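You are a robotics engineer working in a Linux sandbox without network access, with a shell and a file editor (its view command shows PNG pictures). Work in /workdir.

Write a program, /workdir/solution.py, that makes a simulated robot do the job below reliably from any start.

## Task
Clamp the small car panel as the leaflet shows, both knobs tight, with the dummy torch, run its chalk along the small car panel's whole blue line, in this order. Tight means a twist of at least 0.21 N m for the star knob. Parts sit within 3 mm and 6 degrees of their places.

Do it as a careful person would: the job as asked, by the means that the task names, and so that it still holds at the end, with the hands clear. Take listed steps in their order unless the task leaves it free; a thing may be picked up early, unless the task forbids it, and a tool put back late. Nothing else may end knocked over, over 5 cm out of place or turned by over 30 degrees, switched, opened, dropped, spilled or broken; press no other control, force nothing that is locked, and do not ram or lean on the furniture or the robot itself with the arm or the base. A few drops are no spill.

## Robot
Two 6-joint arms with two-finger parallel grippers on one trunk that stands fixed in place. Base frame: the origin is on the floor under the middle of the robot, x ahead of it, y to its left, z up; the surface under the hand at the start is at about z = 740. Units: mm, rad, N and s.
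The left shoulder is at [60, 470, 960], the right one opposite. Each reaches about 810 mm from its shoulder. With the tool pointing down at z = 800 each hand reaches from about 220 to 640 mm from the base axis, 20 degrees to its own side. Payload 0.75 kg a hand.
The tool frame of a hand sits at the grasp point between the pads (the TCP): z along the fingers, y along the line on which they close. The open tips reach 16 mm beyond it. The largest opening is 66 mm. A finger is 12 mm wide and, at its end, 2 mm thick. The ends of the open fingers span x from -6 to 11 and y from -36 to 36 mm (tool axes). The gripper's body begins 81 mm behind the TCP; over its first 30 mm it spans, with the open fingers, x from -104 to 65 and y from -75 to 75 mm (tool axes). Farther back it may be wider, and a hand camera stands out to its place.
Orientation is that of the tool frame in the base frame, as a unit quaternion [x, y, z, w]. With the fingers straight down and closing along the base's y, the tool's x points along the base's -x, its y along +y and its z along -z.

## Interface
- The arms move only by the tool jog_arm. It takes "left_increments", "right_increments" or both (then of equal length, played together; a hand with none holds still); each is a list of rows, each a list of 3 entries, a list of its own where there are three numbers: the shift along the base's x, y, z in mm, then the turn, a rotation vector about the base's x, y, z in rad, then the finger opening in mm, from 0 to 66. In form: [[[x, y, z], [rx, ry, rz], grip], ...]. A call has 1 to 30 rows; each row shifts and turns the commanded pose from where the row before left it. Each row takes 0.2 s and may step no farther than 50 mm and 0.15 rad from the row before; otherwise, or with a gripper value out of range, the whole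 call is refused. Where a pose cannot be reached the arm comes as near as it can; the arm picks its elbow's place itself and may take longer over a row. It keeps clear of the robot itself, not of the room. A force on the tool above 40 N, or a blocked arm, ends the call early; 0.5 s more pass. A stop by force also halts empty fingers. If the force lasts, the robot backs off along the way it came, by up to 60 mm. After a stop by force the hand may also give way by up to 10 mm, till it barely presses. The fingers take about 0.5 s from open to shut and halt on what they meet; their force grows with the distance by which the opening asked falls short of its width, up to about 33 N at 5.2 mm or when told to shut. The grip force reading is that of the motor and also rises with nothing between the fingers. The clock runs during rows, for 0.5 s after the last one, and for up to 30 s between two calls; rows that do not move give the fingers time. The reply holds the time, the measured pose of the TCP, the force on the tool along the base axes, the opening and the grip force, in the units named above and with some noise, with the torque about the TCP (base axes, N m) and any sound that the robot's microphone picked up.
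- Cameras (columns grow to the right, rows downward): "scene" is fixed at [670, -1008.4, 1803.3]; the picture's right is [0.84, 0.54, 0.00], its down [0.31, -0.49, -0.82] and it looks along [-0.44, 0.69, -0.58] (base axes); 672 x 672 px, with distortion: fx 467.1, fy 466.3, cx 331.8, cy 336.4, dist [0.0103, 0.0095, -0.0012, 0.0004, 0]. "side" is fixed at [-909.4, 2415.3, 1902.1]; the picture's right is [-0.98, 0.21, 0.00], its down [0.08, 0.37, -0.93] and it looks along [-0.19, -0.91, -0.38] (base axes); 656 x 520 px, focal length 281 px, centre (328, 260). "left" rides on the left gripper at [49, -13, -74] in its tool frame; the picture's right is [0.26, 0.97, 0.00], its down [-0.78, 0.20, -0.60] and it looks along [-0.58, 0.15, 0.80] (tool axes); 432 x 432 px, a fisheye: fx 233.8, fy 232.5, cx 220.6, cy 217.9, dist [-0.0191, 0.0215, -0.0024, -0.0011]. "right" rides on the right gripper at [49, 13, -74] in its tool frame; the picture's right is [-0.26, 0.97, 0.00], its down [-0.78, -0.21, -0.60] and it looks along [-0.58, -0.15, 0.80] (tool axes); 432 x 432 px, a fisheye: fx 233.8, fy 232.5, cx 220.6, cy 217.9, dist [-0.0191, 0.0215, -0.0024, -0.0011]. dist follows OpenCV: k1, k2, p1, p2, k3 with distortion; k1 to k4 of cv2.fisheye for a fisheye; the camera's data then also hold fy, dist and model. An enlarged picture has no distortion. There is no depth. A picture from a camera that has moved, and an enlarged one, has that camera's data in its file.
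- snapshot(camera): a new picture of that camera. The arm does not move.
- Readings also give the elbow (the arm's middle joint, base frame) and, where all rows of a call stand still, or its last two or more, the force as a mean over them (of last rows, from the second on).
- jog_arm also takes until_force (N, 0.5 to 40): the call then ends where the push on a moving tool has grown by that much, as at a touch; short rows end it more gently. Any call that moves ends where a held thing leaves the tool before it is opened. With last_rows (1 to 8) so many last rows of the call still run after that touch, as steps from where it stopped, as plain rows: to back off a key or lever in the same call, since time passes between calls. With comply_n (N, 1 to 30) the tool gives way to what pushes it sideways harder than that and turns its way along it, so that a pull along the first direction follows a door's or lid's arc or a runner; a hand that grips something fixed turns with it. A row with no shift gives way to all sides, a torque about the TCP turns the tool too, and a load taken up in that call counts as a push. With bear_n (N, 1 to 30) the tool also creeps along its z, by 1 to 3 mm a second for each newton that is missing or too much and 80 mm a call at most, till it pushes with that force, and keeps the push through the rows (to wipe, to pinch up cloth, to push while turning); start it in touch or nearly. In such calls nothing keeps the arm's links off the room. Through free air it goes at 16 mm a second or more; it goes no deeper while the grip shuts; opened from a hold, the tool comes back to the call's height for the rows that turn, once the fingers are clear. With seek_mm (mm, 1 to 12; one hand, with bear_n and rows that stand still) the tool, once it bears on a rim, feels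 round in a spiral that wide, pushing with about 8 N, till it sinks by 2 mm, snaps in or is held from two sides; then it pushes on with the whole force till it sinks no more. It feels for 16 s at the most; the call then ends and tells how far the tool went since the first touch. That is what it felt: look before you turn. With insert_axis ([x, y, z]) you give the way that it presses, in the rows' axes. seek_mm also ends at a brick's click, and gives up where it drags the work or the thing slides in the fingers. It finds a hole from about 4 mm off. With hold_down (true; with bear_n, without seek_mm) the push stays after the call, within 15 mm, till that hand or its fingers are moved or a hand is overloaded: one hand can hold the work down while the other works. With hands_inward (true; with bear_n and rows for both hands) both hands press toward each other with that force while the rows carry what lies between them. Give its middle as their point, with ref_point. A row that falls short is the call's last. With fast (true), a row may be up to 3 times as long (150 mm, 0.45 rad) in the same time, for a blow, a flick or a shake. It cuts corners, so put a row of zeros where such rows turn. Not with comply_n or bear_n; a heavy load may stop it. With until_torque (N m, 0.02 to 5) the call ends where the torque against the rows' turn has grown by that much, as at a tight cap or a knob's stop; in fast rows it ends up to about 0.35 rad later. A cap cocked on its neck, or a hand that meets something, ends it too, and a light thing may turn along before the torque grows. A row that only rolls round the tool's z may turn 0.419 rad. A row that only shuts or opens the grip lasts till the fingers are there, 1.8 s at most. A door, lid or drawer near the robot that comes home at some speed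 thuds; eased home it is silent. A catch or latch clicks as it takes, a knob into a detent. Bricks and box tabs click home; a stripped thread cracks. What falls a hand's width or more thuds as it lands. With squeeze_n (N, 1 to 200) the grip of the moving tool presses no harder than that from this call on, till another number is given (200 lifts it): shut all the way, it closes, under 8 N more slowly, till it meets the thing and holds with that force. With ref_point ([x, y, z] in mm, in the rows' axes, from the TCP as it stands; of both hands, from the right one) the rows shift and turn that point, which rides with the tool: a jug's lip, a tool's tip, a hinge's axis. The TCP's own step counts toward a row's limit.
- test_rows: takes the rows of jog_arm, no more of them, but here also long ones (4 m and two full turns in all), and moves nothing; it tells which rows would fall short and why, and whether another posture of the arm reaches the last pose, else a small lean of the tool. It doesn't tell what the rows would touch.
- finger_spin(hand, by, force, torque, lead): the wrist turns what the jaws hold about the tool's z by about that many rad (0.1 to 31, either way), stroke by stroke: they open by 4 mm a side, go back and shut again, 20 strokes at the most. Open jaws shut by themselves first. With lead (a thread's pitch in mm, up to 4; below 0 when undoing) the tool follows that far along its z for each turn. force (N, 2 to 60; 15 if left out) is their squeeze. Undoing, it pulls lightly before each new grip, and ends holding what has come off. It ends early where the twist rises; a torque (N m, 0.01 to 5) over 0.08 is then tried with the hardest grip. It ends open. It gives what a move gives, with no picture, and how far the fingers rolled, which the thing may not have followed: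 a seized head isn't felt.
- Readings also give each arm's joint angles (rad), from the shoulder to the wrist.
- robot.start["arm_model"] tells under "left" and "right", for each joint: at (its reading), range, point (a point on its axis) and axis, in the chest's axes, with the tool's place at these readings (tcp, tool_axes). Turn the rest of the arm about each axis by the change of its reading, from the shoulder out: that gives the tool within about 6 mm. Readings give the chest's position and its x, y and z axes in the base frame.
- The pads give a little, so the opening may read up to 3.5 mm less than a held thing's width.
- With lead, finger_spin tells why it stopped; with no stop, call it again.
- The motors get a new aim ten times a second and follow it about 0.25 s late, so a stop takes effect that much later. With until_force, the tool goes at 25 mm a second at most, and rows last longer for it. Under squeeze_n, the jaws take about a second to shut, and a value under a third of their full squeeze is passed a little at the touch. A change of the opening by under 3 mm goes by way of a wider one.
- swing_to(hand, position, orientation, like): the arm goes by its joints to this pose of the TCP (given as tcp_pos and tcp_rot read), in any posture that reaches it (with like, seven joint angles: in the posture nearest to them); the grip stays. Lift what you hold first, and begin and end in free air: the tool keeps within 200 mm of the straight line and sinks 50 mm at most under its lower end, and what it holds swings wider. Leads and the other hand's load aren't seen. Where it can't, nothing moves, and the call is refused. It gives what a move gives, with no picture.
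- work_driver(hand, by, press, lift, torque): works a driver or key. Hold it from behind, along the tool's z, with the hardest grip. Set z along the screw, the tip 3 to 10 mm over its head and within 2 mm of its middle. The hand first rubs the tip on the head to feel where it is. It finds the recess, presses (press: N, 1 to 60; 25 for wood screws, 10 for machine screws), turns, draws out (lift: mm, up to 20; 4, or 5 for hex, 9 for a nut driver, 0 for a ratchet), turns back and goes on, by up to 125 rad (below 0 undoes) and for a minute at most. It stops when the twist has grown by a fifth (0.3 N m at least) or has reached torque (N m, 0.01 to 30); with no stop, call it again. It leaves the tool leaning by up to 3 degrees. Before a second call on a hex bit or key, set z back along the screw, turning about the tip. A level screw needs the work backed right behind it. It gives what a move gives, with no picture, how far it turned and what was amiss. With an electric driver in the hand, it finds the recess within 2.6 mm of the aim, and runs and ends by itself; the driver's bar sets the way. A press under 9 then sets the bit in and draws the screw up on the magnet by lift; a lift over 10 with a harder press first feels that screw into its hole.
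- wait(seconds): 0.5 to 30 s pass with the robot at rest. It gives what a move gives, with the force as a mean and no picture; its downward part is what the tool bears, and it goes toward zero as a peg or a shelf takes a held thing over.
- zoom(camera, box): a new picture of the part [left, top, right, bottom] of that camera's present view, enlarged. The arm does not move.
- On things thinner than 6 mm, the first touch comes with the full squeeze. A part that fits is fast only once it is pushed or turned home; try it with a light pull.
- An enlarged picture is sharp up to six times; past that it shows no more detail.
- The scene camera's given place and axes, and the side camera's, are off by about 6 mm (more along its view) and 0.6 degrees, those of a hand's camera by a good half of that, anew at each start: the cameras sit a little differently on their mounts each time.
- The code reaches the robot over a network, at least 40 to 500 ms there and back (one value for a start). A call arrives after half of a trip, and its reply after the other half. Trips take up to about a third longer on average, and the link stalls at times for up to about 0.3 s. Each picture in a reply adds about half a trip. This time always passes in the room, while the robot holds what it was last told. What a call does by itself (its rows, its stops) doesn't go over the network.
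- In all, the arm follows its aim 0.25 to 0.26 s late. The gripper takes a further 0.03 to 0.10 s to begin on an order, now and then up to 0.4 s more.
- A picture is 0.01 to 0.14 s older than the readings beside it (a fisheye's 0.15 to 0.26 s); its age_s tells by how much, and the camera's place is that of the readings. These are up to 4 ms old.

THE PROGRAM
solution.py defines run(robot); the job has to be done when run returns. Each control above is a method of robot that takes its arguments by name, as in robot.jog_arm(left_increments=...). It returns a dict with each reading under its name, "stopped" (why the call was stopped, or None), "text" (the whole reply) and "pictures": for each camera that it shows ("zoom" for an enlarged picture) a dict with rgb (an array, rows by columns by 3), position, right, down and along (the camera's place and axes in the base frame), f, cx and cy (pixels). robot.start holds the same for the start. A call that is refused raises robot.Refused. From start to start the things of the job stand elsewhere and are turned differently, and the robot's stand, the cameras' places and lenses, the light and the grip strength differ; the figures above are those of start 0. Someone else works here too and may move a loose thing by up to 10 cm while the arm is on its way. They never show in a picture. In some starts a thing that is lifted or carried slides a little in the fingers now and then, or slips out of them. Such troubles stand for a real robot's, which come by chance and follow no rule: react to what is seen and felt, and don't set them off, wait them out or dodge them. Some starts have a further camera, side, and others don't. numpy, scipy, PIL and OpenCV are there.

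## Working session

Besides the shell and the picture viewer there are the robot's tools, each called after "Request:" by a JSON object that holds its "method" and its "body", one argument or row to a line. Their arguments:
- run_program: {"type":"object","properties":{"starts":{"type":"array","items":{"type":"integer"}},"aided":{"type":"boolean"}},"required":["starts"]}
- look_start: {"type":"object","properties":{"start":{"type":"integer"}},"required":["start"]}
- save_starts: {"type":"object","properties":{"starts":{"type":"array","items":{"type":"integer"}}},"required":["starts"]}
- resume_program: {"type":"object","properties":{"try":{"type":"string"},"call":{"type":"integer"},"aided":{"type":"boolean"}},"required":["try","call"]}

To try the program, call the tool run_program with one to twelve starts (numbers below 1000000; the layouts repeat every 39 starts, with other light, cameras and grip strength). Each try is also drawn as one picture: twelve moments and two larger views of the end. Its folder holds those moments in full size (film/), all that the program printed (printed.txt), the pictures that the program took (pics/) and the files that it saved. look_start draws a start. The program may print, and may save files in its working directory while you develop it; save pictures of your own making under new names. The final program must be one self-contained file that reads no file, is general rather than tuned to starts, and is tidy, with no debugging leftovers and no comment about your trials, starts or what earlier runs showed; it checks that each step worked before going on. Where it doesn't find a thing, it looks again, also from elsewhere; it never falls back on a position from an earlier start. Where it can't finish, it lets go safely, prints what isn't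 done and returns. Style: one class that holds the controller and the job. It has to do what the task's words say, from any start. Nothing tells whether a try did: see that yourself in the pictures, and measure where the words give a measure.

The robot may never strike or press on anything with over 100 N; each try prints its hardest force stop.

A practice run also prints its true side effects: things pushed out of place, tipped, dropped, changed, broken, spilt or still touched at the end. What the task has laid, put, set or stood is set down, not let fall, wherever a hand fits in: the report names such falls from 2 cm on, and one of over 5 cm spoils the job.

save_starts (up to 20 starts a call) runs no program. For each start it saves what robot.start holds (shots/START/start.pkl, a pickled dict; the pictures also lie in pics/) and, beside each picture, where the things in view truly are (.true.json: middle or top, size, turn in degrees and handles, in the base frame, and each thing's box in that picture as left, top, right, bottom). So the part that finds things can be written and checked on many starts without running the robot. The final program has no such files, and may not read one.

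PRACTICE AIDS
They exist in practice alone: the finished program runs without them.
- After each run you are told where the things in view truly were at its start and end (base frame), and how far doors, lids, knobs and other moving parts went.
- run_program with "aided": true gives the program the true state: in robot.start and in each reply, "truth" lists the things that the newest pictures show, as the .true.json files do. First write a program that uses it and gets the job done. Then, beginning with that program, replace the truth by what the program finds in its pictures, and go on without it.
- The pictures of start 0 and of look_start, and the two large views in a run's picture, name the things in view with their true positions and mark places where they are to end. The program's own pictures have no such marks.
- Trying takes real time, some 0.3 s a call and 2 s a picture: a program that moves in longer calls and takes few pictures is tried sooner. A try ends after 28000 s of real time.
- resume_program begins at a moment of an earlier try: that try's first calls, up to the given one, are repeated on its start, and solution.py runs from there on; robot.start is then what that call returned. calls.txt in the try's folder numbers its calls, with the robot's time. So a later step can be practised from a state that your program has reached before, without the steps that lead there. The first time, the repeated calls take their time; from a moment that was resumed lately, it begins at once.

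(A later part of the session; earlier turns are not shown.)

```bash
cd /workdir && sed -n 120,317p src/2_shapes.py
```

```text
    outline = np.array([[-4.9, -41.5], [4.9, -41.5], [12, -28.6], [12, 41.5], [-12, 41.5], [-12, -28.6]])
    return shape(prism(outline, 0, 12, 1.5) + ring(0, 1.6, 12, 4.7) + ring(0, 27.6, 12, 4.7))


def collar_shape():
    return shape(cone(0, 0, 0, 7.3, 11, 11) + ring(0, 0, 0, 11) + ring(0, 0, 7.3, 11) + ring(0, 0, 8, 10.3)
                 + ring(0, 0, 8, 5.2))


def knob_shape():
    star = circle(0, 0, 15.7 + 1.28 * np.cos(6 * around(96)), 96)
    pieces = rim(star, 9.1, 5) + rim(star, 22.7, 5) + ring(0, 0, 22.7, 4.5)
    pieces += cone(0, 0, 0, 9.1, 9, 9) + ring(0, 0, 0, 9) + ring(0, 0, 0, 4.5) + ring(0, 0, 9, 9)
    for outline in [circle(0, 0, 14.35, 12)] + [star[np.r_[-4:5:2, 44:53:2] + 16 * lobe] for lobe in range(3)]:
        pieces += solid(level(outline, 9.1), level(outline, 22.7))
    return shape(pieces)


def torch_shape():
    cones = ((0, 2.8, 0.8, 2.9), (2.8, 12.5, 2.9, 2.9), (12.5, 40.6, 3.9, 12.4), (40.6, 128.5, 12.4, 12.4))
    rings = ((0, 0.8), (2.8, 2.9), (12.5, 3.9), (50.5, 12.4), (112.1, 12.4), (122, 12.4), (128.5, 12.4), (130, 11))
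    return shape(sum([cone(0, 0, *sizes) for sizes in cones] + [ring(0, 0, *sizes) for sizes in rings], []))


SHAPES = dict(jig=jig_shape(), rail=rail_shape(), pin=shape(pin(0, 0, 36, 5)), panel=panel_shape(), strap=strap_shape(),
              collar=collar_shape(), knob=knob_shape(), torch=torch_shape(),
              holder=shape(cone(0, 0, 0, HOLDER, 20, 20)))


# ---------------------------------------------------------------- parts

def table(columns, **rows):
    return {kind: Bag(**dict(zip(columns.split(), row))) for kind, row in rows.items()}


def stance(colour, size, height, period=2 * np.pi, rest=np.eye(4), better=0):
    """A way for a part to rest.

    It has the colour, size and height of a patch that shows from above, the turn that leaves it the same, its pose on
    the ground, and the number of the better stance into which one hold can bring it (None if it must be dragged over).
    """
    return Bag(colour=colour, size=size, height=height, period=period, rest=rest, better=better)


def lying(height, middle, angle=np.pi / 2):
    return shift(-middle, 0, height) @ turn(Y, angle)


def edgewise(colour, width, length, height):
    return [stance(colour, (height, length), width - 4, rest=lying(width / 2, side * height, side * np.pi), better=None)
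            for side in (0.5, -0.5)]


# The first stance of a part is the upright one. Grey parts have it twice, to be told on a grey ground too.
PARTS = table('count colours stances',
              panel=(1, ['grey'], [stance('grey', (248, 90), 3, np.pi),
                                   stance('ink', (130, 16), 42, np.pi, turn(Z, -0.14))]),
              torch=(1, ['dark', 'gold'], [stance('dark', (24, 24), 70, 0),
                                           stance('gold', (22, 22), 14, rest=lying(12.4, 37))]),
              rail=(2, ['grey'], [stance('grey', (32, 178), 13), stance('pale', (32, 178), 18),
                                  *edgewise('pale', 30, 178, 20)]),
              strap=(2, ['yellow'], [stance('yellow', (24, 80), 8), *edgewise('yellow', 24, 80, 12)]),
              knob=(2, ['red'], [stance('red', (32, 32), 17, np.pi / 3),
                                 stance('red', (30, 30), 17, rest=lying(6.9, 12, 0.88)),
                                 stance('red', (16, 32), 17, rest=lying(16.6, 16)),
                                 stance('red', (32, 32), 9, np.pi / 3, lying(23, 0, np.pi), better=2)]),
              pin=(2, ['gold'], [stance('gold', (16, 16), 17, 0), stance('gold', (36, 12), 5, rest=lying(5, 17))]),
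              collar=(2, ['grey'], [stance('grey', (20, 20), 6, 0), stance('shade', (8, 8), 6, 0)]))
FLAT_TOPS = dict(rail=20, panel=2, strap=12)
RAIL_TWIN = shift(y=-28) @ turn(Z, np.pi)  # Turned so, a rail still has three of its four holes in the same places.

# How each part is held: the width between the fingertips, where they may meet, their headings, how far out of square
# they may come at it, how many turns of the part hold alike, the axis about which it is taken not to turn in the
# fingers, and its weight (N).
ACROSS = [np.pi / 2, -np.pi / 2]
HOLDS = table('width points yaws slant spins steady weight',
              panel=(56, [(x, 0, 28) for x in (0, -10, 10, -20, 20)], [0], 0.2, 2, [], 1.5),
              torch=(25, [(0, 0, 105)], [0], 0, 24, [Z], 0.7),
              rail=(30, [(0, y, 12) for y in (5, -20, 30, -40, 45, -55, 60)], ACROSS, 0.3, 1, [Y], 2.7),
              strap=(24, [(0, y, 7) for y in (3, -18, 18, 33)], ACROSS, 0.3, 1, [Y], 0.6),
              knob=(32, [(0, 0, 16)], [0], 0.2, 24, [], 0.2),
              pin=(10, [(0, 0, 24)], [0], 0, 24, [Z], 0.2),
              collar=(22, [(0, 0, 5), (0, 0, 7)], [0], 0, 24, [Z], 0.2))

# What guides a part into its seat, each with its origin in the middle of its top.
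STUD = shape(cone(0, 0, -12, -0.9, 3.95, 3.95) + ring(0, 0, -0.9, 3.95) + ring(0, 0, 0, 3.05))
SOCKET = shape(ring(0, 0, 0, 5.6) + solid(level(box(-9, 9, -9, 9), -1), level(box(-9, 9, -9, 9), 0)))
PINS = shape([piece for x in (-RAIL_X, RAIL_X)
              for piece in pin(x, -16, 0, 5.3) + rim(box(x - 15, x + 15, -74.8, 73.7), -16, 6)])
PIN_HEAD = shape(pin(0, 20, 36, 5.3))
LINE = shape(dome(0))

# Where each part sits on the jig (on its +x side), its guide, how far that stands above the seat, the height from
# which the part slides home by itself, how far it may be tipped about each axis, and the y of its guide hole.
SEATS = table('place guide entry slide tip hole',
              rail=((RAIL_X, -0.8, PLATE), STUD, STUD_TOP - PLATE, 6, (0.04, 0.025, 0.015), 48),
              pin=((RAIL_X, PIN_Y, PLATE), SOCKET, 20, 10, (0.05, 0.05, 0.1), 0),
              panel=((0, PIN_Y, 35), PINS, 16, 5, (0.26, 0.03, 0.003), 0),
              strap=((RAIL_X, 45.6, 37), STUD, STUD_TOP - 37, 6, (0.06, 0.06, 0.03), 1.6),
              collar=((RAIL_X, STUD_Y, 49), STUD, STUD_TOP - 49, 11, (0.1, 0.1, 0.1), 0),
              knob=((RAIL_X, STUD_Y, 64.5), STUD, STUD_TOP - 64.5, 3.5, (0.03, 0.03, 0.1), 0),
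              torch=(None, None, HOLDER, 12, (0.03, 0.03, 0.1), 0))
MOUNTED = [kind for kind in SEATS if SEATS[kind].place]
IN_LINE = dict(rail=0.02, strap=0.07)  # how far askew on its stud a part still finds its other pegs
SWINGS = [(0.25, 6), (0.42, 8)]  # how far such a part may go on swung aside, and at what cost
RELAY_COST = 2.5
PECKS = [(0, 0), (1.4, 0), (-1.4, 0), (0.7, 1.2), (-0.7, -1.2), (0.7, -1.2), (-0.7, 1.2), (2.8, 0), (-2.8, 0), (4.2, 0)]
EASINGS = [(0, 1.5), (1.2, 2.5), (-1.2, 2.5), (0, -1)]
WIGGLE = np.outer([1, 1, 0, -1, -1, 0], [0, 4, 0]).tolist() + np.outer([1, 1, 0, -1, -1, 0], [1.5, 0, 0]).tolist()
COLLAR_TOP, KNOB_GRIP, KNOB_GAPE, PITCH = 57.0, 15.0, 54.0, 1.25
TIGHT = 0.21  # N m


def is_tight(twists):
    """Whether a knob has resisted with well over the twist asked, or with safely more for several steps."""
    return max(twists, default=0) > 1.6 * TIGHT or np.greater(twists, 1.2 * TIGHT).sum() > 3


def grips(kind, slanting):
    """The tool poses, in a part's frame, that can take it, and the cost of each.

    Those of the first row are square to the part. With the others it swings square as the fingers shut.
    """
    hold = HOLDS[kind]
    slants = hold.slant * np.array([0, -0.5, 0.5, -1, 1] if slanting and hold.slant else [0])
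    skew, side = np.array(grid(slants if hold.spins < 3 else [0], slants))[..., None]
    index, yaw, tilt = grid(range(len(hold.points)), hold.yaws, around(80))
    points = np.array(hold.points)[index]
    poses = shift(*points.T) @ turn(Z, yaw + skew) @ turn(X, side) @ turn(Y, np.pi - tilt)
    off_centre = norm(points - points[0], axis=1) / (8 if kind == 'panel' else 25)
    return poses @ inv(PINCH), off_centre ** 2 + (side / 0.12) ** 2 + (skew / 0.12) ** 2


def spins(kind):
    return turn(Z, around(HOLDS[kind].spins))


def lobes(kind):
    """The turns about its axis that make a round part look different."""
    return turn(Z, around(36)[:6 if kind == 'knob' else 1])


def perch(kind):
    """How high over its seat a part rests on the post while it is swung aside about its stud."""
    return POST_TOP - SEATS[kind].place[Z]


def hanging(kind, height, swing, droop=0.0):
    """The pose, from its seat, of a part that is partway down its stud."""
    return shift(0, SEATS[kind].hole, height) @ turn(Z, swing) @ turn(X, droop) @ shift(y=-SEATS[kind].hole)


def hangs(kind):
    """The ways for a part to sit in its seat or to hang over it."""
    if kind not in IN_LINE:
        return lobes(kind)
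    fitting = SEATS[kind]
    heights, swings = grid(np.arange(0, fitting.entry - 6, 2.0), np.linspace(-0.5, 0.5, 51))
    droops = np.minimum(heights / 137, fitting.hole / 30 / np.minimum(fitting.entry - heights, 20))
    return hanging(kind, heights, swings, droops)[(np.abs(swings) < 0.05) | (np.abs(heights - perch(kind)) < 6)]


def attitudes(kind):
    """The ways for a part to lean: any for a round one; a long one keeps about its heading."""
    if HOLDS[kind].spins > 2:
        yaw, pitch = grid(around(24), np.arange(0.3, dict(knob=3, collar=1.6).get(kind, 2.2), 0.3))
        return turn(Z, yaw) @ turn(Y, pitch)
    yaw, sway, pitch, roll = grid([0, np.pi], [-0.06, 0, 0.06], [-0.3, -0.15, 0, 0.15, 0.3], np.arange(-4, 5) * 0.35)
    return turn(Z, yaw + sway) @ turn(X, pitch) @ turn(Y, roll / (4 if kind == 'panel' else 1))


def stance_of(kind, pose):
    return np.argmax([way.rest[Z, :3] @ pose[Z, :3] if HOLDS[kind].spins < 3 else -abs(lean(way.rest) - lean(pose))
                      for way in PARTS[kind].stances])


def gape(kind):
    """The opening with which the fingers go round a part."""
    return min(OPEN, HOLDS[kind].width + 12)


def leans(thing):
    return lean(thing.pose @ inv(PARTS[thing.kind].stances[thing.stance].rest)) > 0.06


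def settled(thing):
    """A loose thing's pose, put level unless it plainly leans."""
    rest = PARTS[thing.kind].stances[thing.stance].rest
    return thing.pose if leans(thing) else upright(thing.pose @ inv(rest)) @ rest


def looseness(thing, slide, rock):
    """The covariance of a loose thing that may slide, and whose ends may rise or sink, by so many mm."""
    form, way = SHAPES[thing.kind], PARTS[thing.kind].stances[thing.stance]
    swing = [*np.divide(way.size[::-1], max(way.size)) * rock / form.radius, 0.1 if way.period else 0.001]
    return spread(slide, swing, shift(*form.middle) @ inv(way.rest)) + spread(0, [0, 0, 0.1 * (thing.kind == 'knob')])
```

```bash
cd /workdir && cat tools/r.sh; sh tools/r.sh 041_start22 245 280 '' 170 | head -50
```

```text
# lines of a run's log between two call numbers
awk -v a=$2 -v b=$3 '$1+0>=a && $1+0<=b' /workdir/runs/$1/log.txt | grep -E "${4:-.}" | cut -c1-${5:-150}
245 386   lower [ 1.4 -0.3  0.1] [ 0.  -1.5] [-2.5  0.7  1.5]
245 386   push 4.0 [ 5.2 -0.3  0.1] [-2.5 -0.8  1.5]
247 387 inspect rail 0.72 [-1.9  1.7 26.3  4.8  1.2 -3.7]
247 387   push 8.0 [ 5.1 -0.8  1.2] [-4.4 -2.9  1.5]
249 389 inspect rail 0.71 [ 0.5  1.8 24.6  4.1  0.9 -3.6]
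249 389   push 12.0 [ 3.  -1.   0.2] [-1.6 -1.3  1.4]
251 391 inspect rail 0.75 [ 0.4  1.7 26.3  4.8  1.3 -1.6]
251 391   push 13.9 [2.  0.4 0.1] [-4.1 -4.   1.6]
253 393 inspect rail 0.76 [ 1.8  1.4 26.3  4.8  1.3 -0.4]
256 398 inspect rail 0.85 [ 1.2  1.4 26.   4.6  0.4 -0.4]
256 398 == press down rail left 3.6 [-7.8 55.8 26. ] [ -1.8   0.9 -30.5] [ 4.9 -2.8 -8.3]
256 398 route 0.6 1 [551. -96. 865.] [ 290. -470. 1042.] [ 290. -470. 1030.]
258 405 route 2.3 10 [ 280.  471. 1024.] [581.  29. 884.] [581.  29. 872.]
260 410 inspect rail 0.83 [ 2.   0.5 25.6  4.6  0.1 -0.1]
262 414   hover [-0.3  0.4  1.8] [0. 0. 0.] [ 0.1 -0.3  0.1]
262 414   lower [ -0.3   0.4 -45.6] [0. 0.] [-4.3 -0.4  0.6]
263 415   lower [  0.    0.7 -44.2] [0.4 0.6] [ 0.7 -0.8  1.6]
264 416   lower [  1.1  -0.4 -37.9] [ 0.4 -0.7] [-3.  -0.8  1.5]
265 417   lower [ -0.8  -0.5 -35.9] [ 0.2 -0.3] [ 1.5 -0.   1.6]
266 418   lower [ -0.5  -0.6 -35.1] [0.8 0.6] [ 2.7 -0.5  3.4]
267 419   lower [ -1.7  -0.7 -34.9] [2.3 1.7] [ 2.2 -0.3  7.4]
268 420   lower [ -0.8  -0.1 -34.9] [1.3 2.9] [-4.1  0.1  4.9]
269 421   lower [ -0.9  -0.1 -34.6] [2.  3.9] [ 0.5 -0.6  6.5]
270 422   lower [ -0.8  -0.1 -34.5] [2.6 5.1] [-2.1  1.   8.1]
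271 423   lower [ -0.9  -0.  -34.3] [3.6 6.2] [ 1.6 -1.6 10.6]
273 426 inspect rail 0.86 [ 3.   0.6 25.1  4.6 -1.9  0.4]
273 426 == press down rail left 3.8 [-7.8 55.8 26. ] [ -1.7   1.7 -29.5] [ 4.9 -2.8 -8.3]
273 426 route 0.6 1 [583.  28. 882.] [581.  28. 883.] [581.  28. 871.]
275 429 inspect rail 0.84 [ 3.   0.3 25.1  4.6 -2.1  0.5]
277 433   hover [1.2 1.6 2.2] [0. 0. 0.] [-0.  -0.2  0.2]
278 435   hover [-1.2  0.2 -1.1] [1.  1.5 2. ] [ 0.3 -0.2 -0. ]
278 435   lower [ -1.2   0.2 -47.6] [0. 0.] [0.2 0.1 0.9]
279 436   lower [  0.5  -0.7 -43.9] [ 0.3 -0.3] [-1.3  0.4  1.7]
280 437   lower [  2.1  -0.7 -36.3] [-0.1 -2.1] [-6.9 -0.6  0.7]
```

```bash
cd /workdir && sed -n 68,120p src/2_shapes.py; grep -n "is_up" -A12 src/7_find.py | head -30; sh tools/r.sh 041_start22 1020 1056 '' 150 | head -50
```

```text
RAIL_X, DOWEL_Y, PIN_Y, STUD_Y, POST_Y = 102.0, -74.8, -15.0, 47.2, 73.2
PLATE, POST_TOP, STUD_TOP, DOME_TOP, CHALK_RADIUS, HOLDER = 15.0, 48.0, 72.8, 52.4, 3.0, 55.0


def jig_shape():
    pieces = prism(box(-149.5, 149.5, -104.6, 104.6), 0, PLATE, 3) + rim(box(-35.25, 35.25, -95.4, -78.7), PLATE, 2)
    for x in (-RAIL_X, RAIL_X):
        for y, top, taper, tip in ((DOWEL_Y, 27, 3, 1.8), (POST_Y, POST_TOP, 3, 1.8), (STUD_Y, STUD_TOP, 0.9, 3.05)):
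            pieces += cone(x, y, PLATE, top - taper, 3.95, 3.95)
            pieces += ring(x, y, PLATE, 3.95) + ring(x, y, top - taper, 3.95) + ring(x, y, top, tip)
        pieces += ring(x, STUD_Y, 53.3, 3.95)
    return shape(pieces)


def rail_shape():
    heel = box(-15, 15, 59.5, 89)
    return shape(prism(box(-15, 15, -89, 89), 0, 20, 2) + rim(heel, 22, 2) + solid(level(heel, 20), level(heel, 22))
                 + ring(0, -74, 20, 4.7) + ring(0, -14.3, 20, 5.6) + ring(0, 48, 20, 4.7) + ring(0, 74, 22, 4.7))


def pin(x, foot, top, radius):
    """What shows of a pin above a rim of some radius."""
    return (cone(x, 0, foot, top - 8, 5, 5) + cone(x, 0, top - 8, top, 5, 2) + ring(x, 0, foot, radius)
            + ring(x, 0, top, 2))


def blue_line(count, middle):
    """Points along the panel's blue line, given the pose of its middle, and the dome's normal at each."""
    x = np.linspace(-66.2, 66.2, count)
    normals = np.c_[72.6 * x / 70 ** 2, 0 * x, 1 + 0 * x] @ middle[:3, :3].T
    points = np.c_[x, 11 * np.sin(np.pi * x / 66.2), -36.3 * (x / 70) ** 2]
    return apply(middle, points), normals / norm(normals, axis=1)[:, None]


def dome(top):
    """The panel's dome and its blue line, with the middle of that at a height."""
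    line, normals = blue_line(70, shift(z=top))
    across = np.cross(np.gradient(line, axis=0), normals)
    across *= 2 / norm(across, axis=1)[:, None]
    x, y = grid(np.linspace(-82, 82, 11), [-27, 27])
    return edge(line + across, 9) + edge(line - across, 9) + solid(np.c_[x, y, top - 2.4 - 48 * (x / 82) ** 2])


def panel_shape():
    half = np.array([[-115, -45], [115, -45], [124, -36], [124, 36]])
    flange = np.vstack([half, -half])
    return shape(rim(flange, 2, 2) + rim(box(-82.15, 82.15, -28, 28), 2, 3) + ring(-RAIL_X, 0, 2, 5.9)
                 + ring(RAIL_X, 0, 2, 5.9) + solid(level(flange, 0), level(flange, 2)) + dome(DOME_TOP))


def strap_shape():
    outline = np.array([[-4.9, -41.5], [4.9, -41.5], [12, -28.6], [12, 41.5], [-12, 41.5], [-12, -28.6]])
6:        return [(SHAPES['jig'], self.jig)] + [(SHAPES[one.kind], one.pose if self.is_up(one) else self.pose_of(one))
7-                                              for one in self.things if not any(one is other for other in skip)]
8-
9-    def new_thing(self, kind, pose, seat=None):
10-        number = stance_of(kind, pose) if kind in PARTS else 0
11-        return Bag(kind=kind, pose=pose, stance=number, seat=seat, fallen=self.surveyed, merit=0, tight=False)
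12-
13-    def pose_of(self, thing):
14-        return thing.pose if thing.seat is None else self.jig @ thing.seat
15-
16:    def is_up(self, thing):
17-        """Whether a part was last seen hanging over its seat."""
18-        return apply(thing.pose - self.pose_of(thing), SHAPES[thing.kind].corners)[:, Z].max() > 7
19-
20-    def screens(self, picture, point, *ignored):
21-        """The solids that may stand between a camera and what lies round a point."""
22-        line = np.linspace(point, picture.pose[:3, 3], 12)
23-        return [(form, pose) for form, pose in self.solids(*ignored)
24-                if norm(line - apply(pose, form.middle), axis=1).min() < form.radius + 90]
25-
26-    @staticmethod
27-    def spot(picture, thing, reach, sway, screens):
28-        """Fit a loose thing within a reach (mm) and a sway (rad) of its pose; it may lean on something."""
1020 1424 inspect rail 0.67 [ 4.3  0.7 24.2  3.9  0.9 -0.1]
1023 1428 inspect rail 0.8 [ 3.2  0.9 23.8  4.   0.5 -0.3]
1023 1428 == press down rail left 4.3 [-7.8 55.8 26. ] [ -3.7   1.1 -27.7] [ 4.  -4.  -8.3]
1023 1428 route 0.6 1 [548. -91. 860.] [ 290. -470. 1042.] [ 290. -470. 1030.]
1025 1435 route 0.6 1 [ 280.  471. 1025.] [585.  30. 881.] [585.  30. 869.]
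1027 1440 inspect rail 0.81 [ 2.5  0.  26.2  4.2  0.1  0.2]
1029 1444   hover [ 0.5 -1.2 -2.1] [0. 0. 0.] [ 0.1 -0.1 -0. ]
1029 1444   lower [  0.5  -1.2 -46.9] [0. 0.] [ 0.2 -1.1  1.2]
1030 1445   lower [  1.3  -0.4 -40.2] [ 0.  -1.5] [-1.  -0.3  1.3]
1031 1446   lower [  1.8  -0.8 -33.9] [-0.3 -2.8] [-3.8 -0.7  0.5]
1032 1447   lower [ -0.9  -0.4 -30.3] [-0.2 -2.3] [-1.9  0.6  0.6]
1033 1448   lower [ -2.6  -0.5 -30.6] [ 0.2 -0.2] [1.7 0.5 1.8]
1034 1450   lower [  0.6   0.4 -27.1] [-0.  -0.4] [ 1.3 -1.   1.1]
1035 1450   lower [  1.1   0.4 -24.2] [-0.1 -0.2] [1.8 0.5 0.9]
1036 1452   lower [  2.1   0.3 -17.8] [ 0.3 -1.4] [-8.4  0.2  1.9]
1037 1452   lower [ -2.1  -1.2 -20. ] [0.3 0.7] [-0.2  1.7  1.9]
1038 1454   lower [  1.8  -0.6 -12.3] [-0.1 -1.2] [-8.4 -1.2  0.9]
1039 1454   lower [ -1.8  -0.2 -13.1] [-0.1  0.4] [-0.3  0.7  0.9]
1040 1456   lower [ 1.3  1.5 -6.7] [ 0.1 -1.1] [-7.6  0.5  1.3]
1041 1457   lower [ 1.1  1.  -4. ] [ 0.3 -0.9] [-5.7 -1.5  1.9]
1042 1458   lower [-1.5 -1.4 -4.1] [0.4 0.4] [-1.6  0.1  2.3]
1043 1459   lower [-1.6 -1.1 -2.7] [0.7 1. ] [-6.4 -0.4  3. ]
1044 1460   lower [-1.3 -0.7 -2.7] [1.1 1.9] [-4.7  0.4  3.9]
1045 1461   lower [-1.4 -0.7 -2.6] [1.4 2.8] [-7.1  0.1  4.8]
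1046 1462   lower [-1.5 -0.8 -2.4] [2.1 3.8] [-8.1  0.5  6.6]
1047 1463   lower [-1.6 -0.7 -2.4] [2.1 4.7] [0.  0.9 6.6]
1048 1464   lower [-1.4 -0.8 -2.3] [2.3 5.6] [-2.3  0.5  7. ]
1049 1465   lower [-1.5 -0.6 -2.1] [4.  6.5] [ 2.7 -0.  11.2]
1051 1468 inspect rail 0.83 [ 2.2 -0.8  0.9 -0.3 -1.1  0.2]
1051 1468 == plan rail left 0.8 tilt -4 [0.0, -0.0, 0.0] [448.6 371.7 745.8] 0 [364.   -5.4 790.2] True
1051 1468 route 3.1 6 [588.  29. 895.] [458. 370. 895.] [458. 370. 820.]
1054 1475 locate rail 0.84 [ 1.3 -0.2 -1.  -0.1 -0.5 -0.3]
1056 1478   hover [-2.8  0.1 -0.2] [0. 0. 0.] [ 0.2  0.4 -0.1]
```

```bash
cd /workdir && grep -E "== press|inspect" runs/041_start22/log.txt | cut -c1-130 | awk 'NR>14' | head -70; ls runs/041_start22 | head -20; ls runs/041_start22/dbg | wc -l
```

```text
185 301 inspect rail 0.74 [ 2.   0.7 26.1  4.4  0.5 -2.2]
187 303 inspect rail 0.32 [ 6.5  0.7  4.4  2.6 -2.3 -1.1]
189 305 inspect rail 0.26 [ 3.4  1.1  8.3  4.4 -1.9 -0.1]
191 307 inspect rail 0.39 [ 6.3  1.6  5.6  3.6 -2.8  1.7]
193 309 inspect rail 0.39 [ 8.9  1.2  4.4  2.8 -2.9  1.9]
195 311 inspect rail 0.75 [ 7.9  0.6 24.4  3.9 -0.7  3.1]
198 316 inspect rail 0.81 [ 5.4  0.6 25.2  4.1 -1.3  3.3]
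202 328 inspect rail 0.79 [ 5.5 -0.8 26.4  3.9 -1.7  3.3]
211 339 inspect rail 0.38 [ 5.9 -0.1  6.7  3.7  0.4  2.8]
213 341 inspect rail 0.41 [ 7.3 -1.3  5.4  3.6  0.9  2.6]
215 343 inspect rail 0.42 [ 6.6  0.2  6.3  3.7 -0.1  2.5]
217 345 inspect rail 0.42 [ 7.1 -0.8  5.3  3.5  1.1  2. ]
219 347 inspect rail 0.41 [ 1.1  3.8 11.8  3.9 -2.4  3. ]
221 349 inspect rail 0.41 [ 0.1  4.7  9.8  5.3 -3.2  0.6]
223 351 inspect rail 0.42 [ 4.4  1.7  6.1  4.9 -1.5 -0.4]
225 354 inspect rail 0.39 [ 0.2  4.8  9.3  4.7 -3.4 -0.5]
227 356 inspect rail 0.39 [ 1.9  0.2  7.6  5.5 -2.5  0.1]
229 358 inspect rail 0.41 [ 1.5  4.7  8.1  5.5 -3.3 -0.9]
231 360 inspect rail 0.36 [-4.3 -5.4 10.   4.1 -3.4 -3.1]
233 362 inspect rail 0.35 [-1.9 -3.6  9.3  4.8 -4.1 -1.8]
236 367 inspect rail 0.79 [-1.2 -0.  26.4  4.  -0.1 -4. ]
240 379 inspect rail 0.84 [-2.1  1.5 27.9  5.3  0.2 -3.8]
247 387 inspect rail 0.72 [-1.9  1.7 26.3  4.8  1.2 -3.7]
249 389 inspect rail 0.71 [ 0.5  1.8 24.6  4.1  0.9 -3.6]
251 391 inspect rail 0.75 [ 0.4  1.7 26.3  4.8  1.3 -1.6]
253 393 inspect rail 0.76 [ 1.8  1.4 26.3  4.8  1.3 -0.4]
256 398 inspect rail 0.85 [ 1.2  1.4 26.   4.6  0.4 -0.4]
256 398 == press down rail left 3.6 [-7.8 55.8 26. ] [ -1.8   0.9 -30.5] [ 4.9 -2.8 -8.3]
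260 410 inspect rail 0.83 [ 2.   0.5 25.6  4.6  0.1 -0.1]
273 426 inspect rail 0.86 [ 3.   0.6 25.1  4.6 -1.9  0.4]
273 426 == press down rail left 3.8 [-7.8 55.8 26. ] [ -1.7   1.7 -29.5] [ 4.9 -2.8 -8.3]
275 429 inspect rail 0.84 [ 3.   0.3 25.1  4.6 -2.1  0.5]
288 445 inspect rail 0.85 [ 2.5  0.5 25.5  4.6 -2.1  0.2]
288 445 == press down rail left 3.6 [-7.8 55.8 26. ] [ -1.3   1.8 -29.8] [ 4.9 -2.8 -8.3]
290 448 inspect rail 0.84 [ 3.1  0.5 25.1  4.5 -2.5  0.4]
302 464 inspect rail 0.86 [ 2.5  0.5 25.5  4.5 -2.4  0.3]
302 464 == press down rail left 3.6 [-7.8 55.8 26. ] [ -1.1   1.7 -29.7] [ 4.9 -2.8 -8.3]
304 468 inspect rail 0.83 [ 2.7  0.6 25.3  4.4 -2.7  0.4]
321 490 inspect rail 0.85 [ 2.7  0.6 25.5  4.5 -3.5  0.5]
321 490 == press down rail left 3.4 [-7.8 55.8 26. ] [ -0.5   1.7 -29.6] [ 4.9 -2.8 -8.3]
323 493 inspect rail 0.83 [ 3.   0.1 25.4  4.3 -3.8  0.4]
340 514 inspect rail 0.86 [ 2.6  0.5 25.6  4.4 -3.5  0.5]
340 514 == press down rail left 3.4 [-7.8 55.8 26. ] [ -0.4   1.7 -29.7] [ 4.9 -2.8 -8.3]
342 517 inspect rail 0.84 [ 3.1  0.6 25.6  4.3 -4.   0.6]
359 539 inspect rail 0.85 [ 2.9  0.8 25.6  4.4 -3.5  0.7]
359 539 == press down rail left 3.3 [-7.8 55.8 26. ] [ -0.4   1.4 -29.6] [ 4.9 -2.8 -8.3]
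361 542 inspect rail 0.84 [ 3.4  0.5 25.3  4.4 -3.9  0.9]
377 562 inspect rail 0.85 [ 3.2  0.5 25.7  4.2 -3.7  0.6]
377 562 == press down rail left 3.4 [-7.8 55.8 26. ] [ -0.7   1.6 -29.6] [ 4.9 -2.8 -8.3]
379 565 inspect rail 0.84 [ 3.4  0.5 25.4  4.2 -4.   0.8]
394 584 inspect rail 0.85 [ 3.3  0.7 25.3  4.3 -3.5  0.8]
394 584 == press down rail left 3.3 [-7.8 55.8 26. ] [ -0.8   1.4 -29.3] [ 4.9 -2.8 -8.3]
396 587 inspect rail 0.83 [ 3.5  0.5 25.3  4.4 -3.9  0.9]
411 607 inspect rail 0.86 [ 3.1  0.6 25.5  4.3 -3.6  0.8]
411 607 == press down rail left 3.4 [-7.8 55.8 26. ] [ -0.5   1.6 -29.5] [ 4.9 -2.8 -8.3]
413 610 inspect rail 0.84 [ 3.4  0.4 25.3  4.3 -3.8  0.9]
430 631 inspect rail 0.86 [ 2.8  0.5 25.4  4.3 -3.5  0.7]
430 631 == press down rail left 3.4 [-7.8 55.8 26. ] [ -0.4   1.6 -29.3] [ 4.9 -2.8 -8.3]
432 634 inspect rail 0.84 [ 3.3  0.3 25.6  4.2 -3.9  0.8]
447 653 inspect rail 0.84 [ 3.5  0.5 25.2  4.3 -3.8  0.9]
447 653 == press down rail left 3.4 [-7.8 55.8 26. ] [ -0.8   1.6 -29.1] [ 4.9 -2.8 -8.3]
449 656 inspect rail 0.84 [ 3.3  0.4 25.7  4.2 -3.9  0.9]
470 684 inspect rail 0.85 [ 3.2  0.4 25.2  4.3 -3.6  0.7]
470 684 == press down rail left 3.4 [-7.8 55.8 26. ] [ -0.7   1.7 -29.1] [ 4.9 -2.8 -8.3]
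472 687 inspect rail 0.84 [ 3.3  0.5 25.6  4.3 -4.   0.7]
489 709 inspect rail 0.84 [ 3.4  0.5 25.2  4.3 -3.6  0.6]
489 709 == press down rail left 3.5 [-7.8 55.8 26. ] [ -1.    1.7 -29.2] [ 4.9 -2.8 -8.3]
491 713 inspect rail 0.83 [ 3.3  0.6 25.6  4.4 -3.9  0.8]
509 735 inspect rail 0.85 [ 2.9  0.7 25.6  4.3 -3.6  0.6]
509 735 == press down rail left 3.3 [-7.8 55.8 26. ] [ -0.6   1.4 -29.5] [ 4.9 -2.8 -8.3]
calls.txt
dbg
film
film.png
log.txt
mark_error.pkl
mark_parts.pkl
pics
printed.txt
solution.py
477
```

```bash
cd /workdir && cat dev/harness.py dev/swing.py dev/full.py; cat src/94_work.py; sed -n 222,240p src/90_hands.py; grep -n "== plan" runs/041_start22/log.txt | head -3 | cut -c1-150
```

```text
import sys,os,pickle,time,traceback,json,glob
sys.path[:0]=['/workdir/dev','/workdir/tools']
import job
from job import *
from common import save,mosaic
cv2.setNumThreads(1)
class Proxy:
    def __init__(s,robot): s.r=robot; s.start=robot.start; s.Refused=robot.Refused; s.n=0; s.rgb=None; s.truth=[]
    def __getattr__(s,name):
        def call(**k):
            s.n+=1; o=getattr(s.r,name)(**k)
            if o.get('pictures'): s.rgb=list(o['pictures'].values())[0]['rgb']
            if o.get('truth'): s.truth=o['truth']
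            if o.get('stopped'): print('   [%d] STOP'%s.n,name,o['stopped'])
            if o.get('sound') or o.get('sounds'): print('   [%d] SOUND'%s.n,o.get('sound') or o.get('sounds'))
            return o
        return call
class Dev(Job):
    keep=True
    def trace(s,*w): print('%d %.0f'%(s.robot.n,s.readings['time']),*w)
    def picture(s,arm,box=None):
        p=Job.picture(s,arm,box); p.rgb=s.robot.rgb; p.n=s.robot.n; return p
    def show(s,tag,pictures,form,sight,screens):
        os.makedirs('dbg',exist_ok=True)
        for p in pictures:
            sc=648/p.rgb.shape[0]; f='dbg/%04d.jpg'%p.n
            im=getattr(p,'drawn',None)
            if im is None: im=p.drawn=cv2.resize(p.rgb,None,fx=sc,fy=sc,interpolation=cv2.INTER_CUBIC)
            for x,y in (visible(p,form,sight.pose,screens).pixels+0.5)*sc-0.5: cv2.circle(im,(int(round(x*16)),int(round(y*16))),9,(255,0,255) if tag=='seat' else (0,255,0),-1,cv2.LINE_AA,4)
            cv2.putText(im,'%d %s %.2f'%(p.n,tag,sight.score),(4,40 if tag=='seat' else 20),0,.6,(255,255,0),2)
            save(f,im)
        if s.keep:
            slim=[Bag(**{**vars(p),'image':None,'grain':None,'hues':None,'drawn':None,'screens':None}) for p in pictures]
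            name=[k for k,v in SHAPES.items() if v is form]
            for p in slim: p.arm=Bag(**{**vars(p.arm),'sample':None})
            pickle.dump(dict(pictures=slim,kind=name[0] if name else 'assembly',sight=sight,things=s.things,jig=s.jig,truth=s.robot.truth),open('dbg/%04d_%s.pkl'%(pictures[0].n,tag),'wb'))
    def slim(s): return {k:v for k,v in vars(s).items() if k not in('robot','room','cands') and not callable(v)}
    def take_stock(s,pictures,kinds):
        os.makedirs('dbg',exist_ok=True); keep=[a.sample for a in s.arms]
        P=[Bag(**{**vars(p),'image':None,'grain':None,'hues':None,'drawn':None,'screens':None}) for p in pictures]
        for a in s.arms: a.sample=None
        pickle.dump((s.slim(),P,s.robot.truth),open('dbg/%04d_stock.pkl'%s.robot.n,'wb'))
        for a,k in zip(s.arms,keep): a.sample=k
        Job.take_stock(s,pictures,kinds)
    def mark(s,name):
        s.readings.update(s.robot.wait(seconds=0.5))
        pickle.dump((s.robot.n,s.slim()),open('mark_%s.pkl'%name,'wb'))
        s.trace('MARK',name,'real %.0f cpu %.0f'%(time.time()-T0,time.process_time()))
def begin(robot,state=None):
    global T0; T0=time.time()
    sys.stdout=open('log.txt','w',buffering=1); np.set_printoptions(precision=1,suppress=True,linewidth=200)
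    p=Proxy(robot)
    if state is None: return Dev(p)
    j=Dev.__new__(Dev); p.n,d=pickle.load(open('/workdir/runs/'+state,'rb')); vars(j).update(d); j.robot=p
    j.room=np.dstack([depth(j.heights<j.table+step) for step in TERRACES])
    print('resume: time',robot.start.get('time'),'saved',j.readings['time'])
    return j
def steps(j,todo):
    try:
        for name,f in todo: f(); j.mark(name)
    except Exception: traceback.print_exc(file=sys.stdout); print(traceback.format_exc().splitlines()[-1],file=sys.__stdout__); j.mark('error')
import sys; sys.path.insert(0,'/workdir/dev')
from harness import *
job.SWINGS[:]=[(0.42,-20)]
def run(robot):
    j=begin(robot)
    steps(j,[('parts',j.survey),('rail',lambda:j.persist(j.mount,'rail')),('strap',lambda:j.persist(j.mount,'strap')),('clear',j.withdraw)])
import sys; sys.path.insert(0,'/workdir/dev')
from harness import *
def run(robot):
    j=begin(robot)
    try: j.work()
    except Exception: traceback.print_exc(file=sys.stdout); print(traceback.format_exc().splitlines()[-1],file=sys.__stdout__); j.mark('error')
    # ------------------------------------------------------------ the whole job

    def empty_hands(self):
        for arm in self.arms:
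            if arm.held is not None:
                self.put_aside(arm)

    def persist(self, step, *details):
        """Do a step, beginning it anew with empty hands whenever something is not as it should be."""
        for _ in range(10):
            try:
                self.empty_hands()
                return step(*details)
            except (LookupError, self.robot.Refused) as trouble:
                print(f'{trouble}; trying again')
                if type(trouble) is not LookupError: print(__import__('traceback').format_exc())  #DBG
        raise RuntimeError('a step went wrong again and again')

    def withdraw(self):
        for arm in self.arms:
            if not arm.parked:
                self.park(arm)

    def work(self):
        steps = [('find the jig and the parts', self.survey), ('find the torch', self.recover, 'torch')]
        steps += [(f'have at hand every {kind}', self.lay_out, kind) for kind in MOUNTED[:0:-1]]
        steps += [(f'mount every {kind}', self.mount, kind) for kind in MOUNTED]
        steps += [('tighten both knobs', self.tighten), ('chalk the blue line', self.chalk_line)]
        for queue in (steps, [('take the hands clear', self.withdraw)]):
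            try:
                while queue:
                    self.persist(*queue[0][1:])
                    queue[0][0].startswith('have') or self.mark(queue[0][0].split()[-1])  #DBG
                    del queue[0]
            except RuntimeError as trouble:
                print(f'Not done, as {trouble}:', '; '.join(step[0] for step in queue))


def run(robot):
    Job(robot).work()
        self.failures.append(self.tool(arm))
        self.rise(arm, 30, 5)
        raise LookupError(words)

    def grasp(self, plan):
        arm, thing = plan.arm, plan.thing
        if np.isinf(plan.cost):
            raise RuntimeError(f'no hand can do what is needed with the {thing.kind}')
        if hasattr(plan, 'goal'): self.trace('== plan', plan.thing.kind, plan.arm.name, round(plan.cost, 1), 'tilt', round(np.degrees(-np.arcsin(plan.hold[2, 0]))), (untwist(plan.take @ inv(plan.hold))[3:] * 57).round().tolist(), plan.thing.pose[:3, 3], plan.thing.stance, plan.goal[:3, 3], plan.direct)  #DBG
        goal = self.straddle(plan)
        self.set_grip(arm, 0)
        if self.reading(arm, 'width') > HOLDS[thing.kind].width + 2:
            self.set_grip(arm, gape(thing.kind))
            self.back_off(arm, f'the fingers shut on more than the {thing.kind}')
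        offset = apply(inv(self.tool(arm) @ PINCH), goal) * [1, 0, 1]
        arm.held, arm.in_hand = thing, shift(*offset) @ inv(plan.hold)
        arm.taken = arm.in_hand
        self.trace('gripped', self.reading(arm, 'width'), apply(inv(self.tool(arm) @ PINCH), goal))  #DBG

16:61 131 == plan rail left 4.0 tilt -23 [-0.0, 0.0, -0.0] [431.  299.  743.5] 0 [460.   0. 755.] False
38:89 180 == plan rail right 0.5 tilt 41 [0.0, -0.0, -0.0] [461.1   1.  755. ] 0 [567.1 -25.3 790.2] True
998:1051 1468 == plan rail left 0.8 tilt -4 [0.0, -0.0, 0.0] [448.6 371.7 745.8] 0 [364.   -5.4 790.2] True
```

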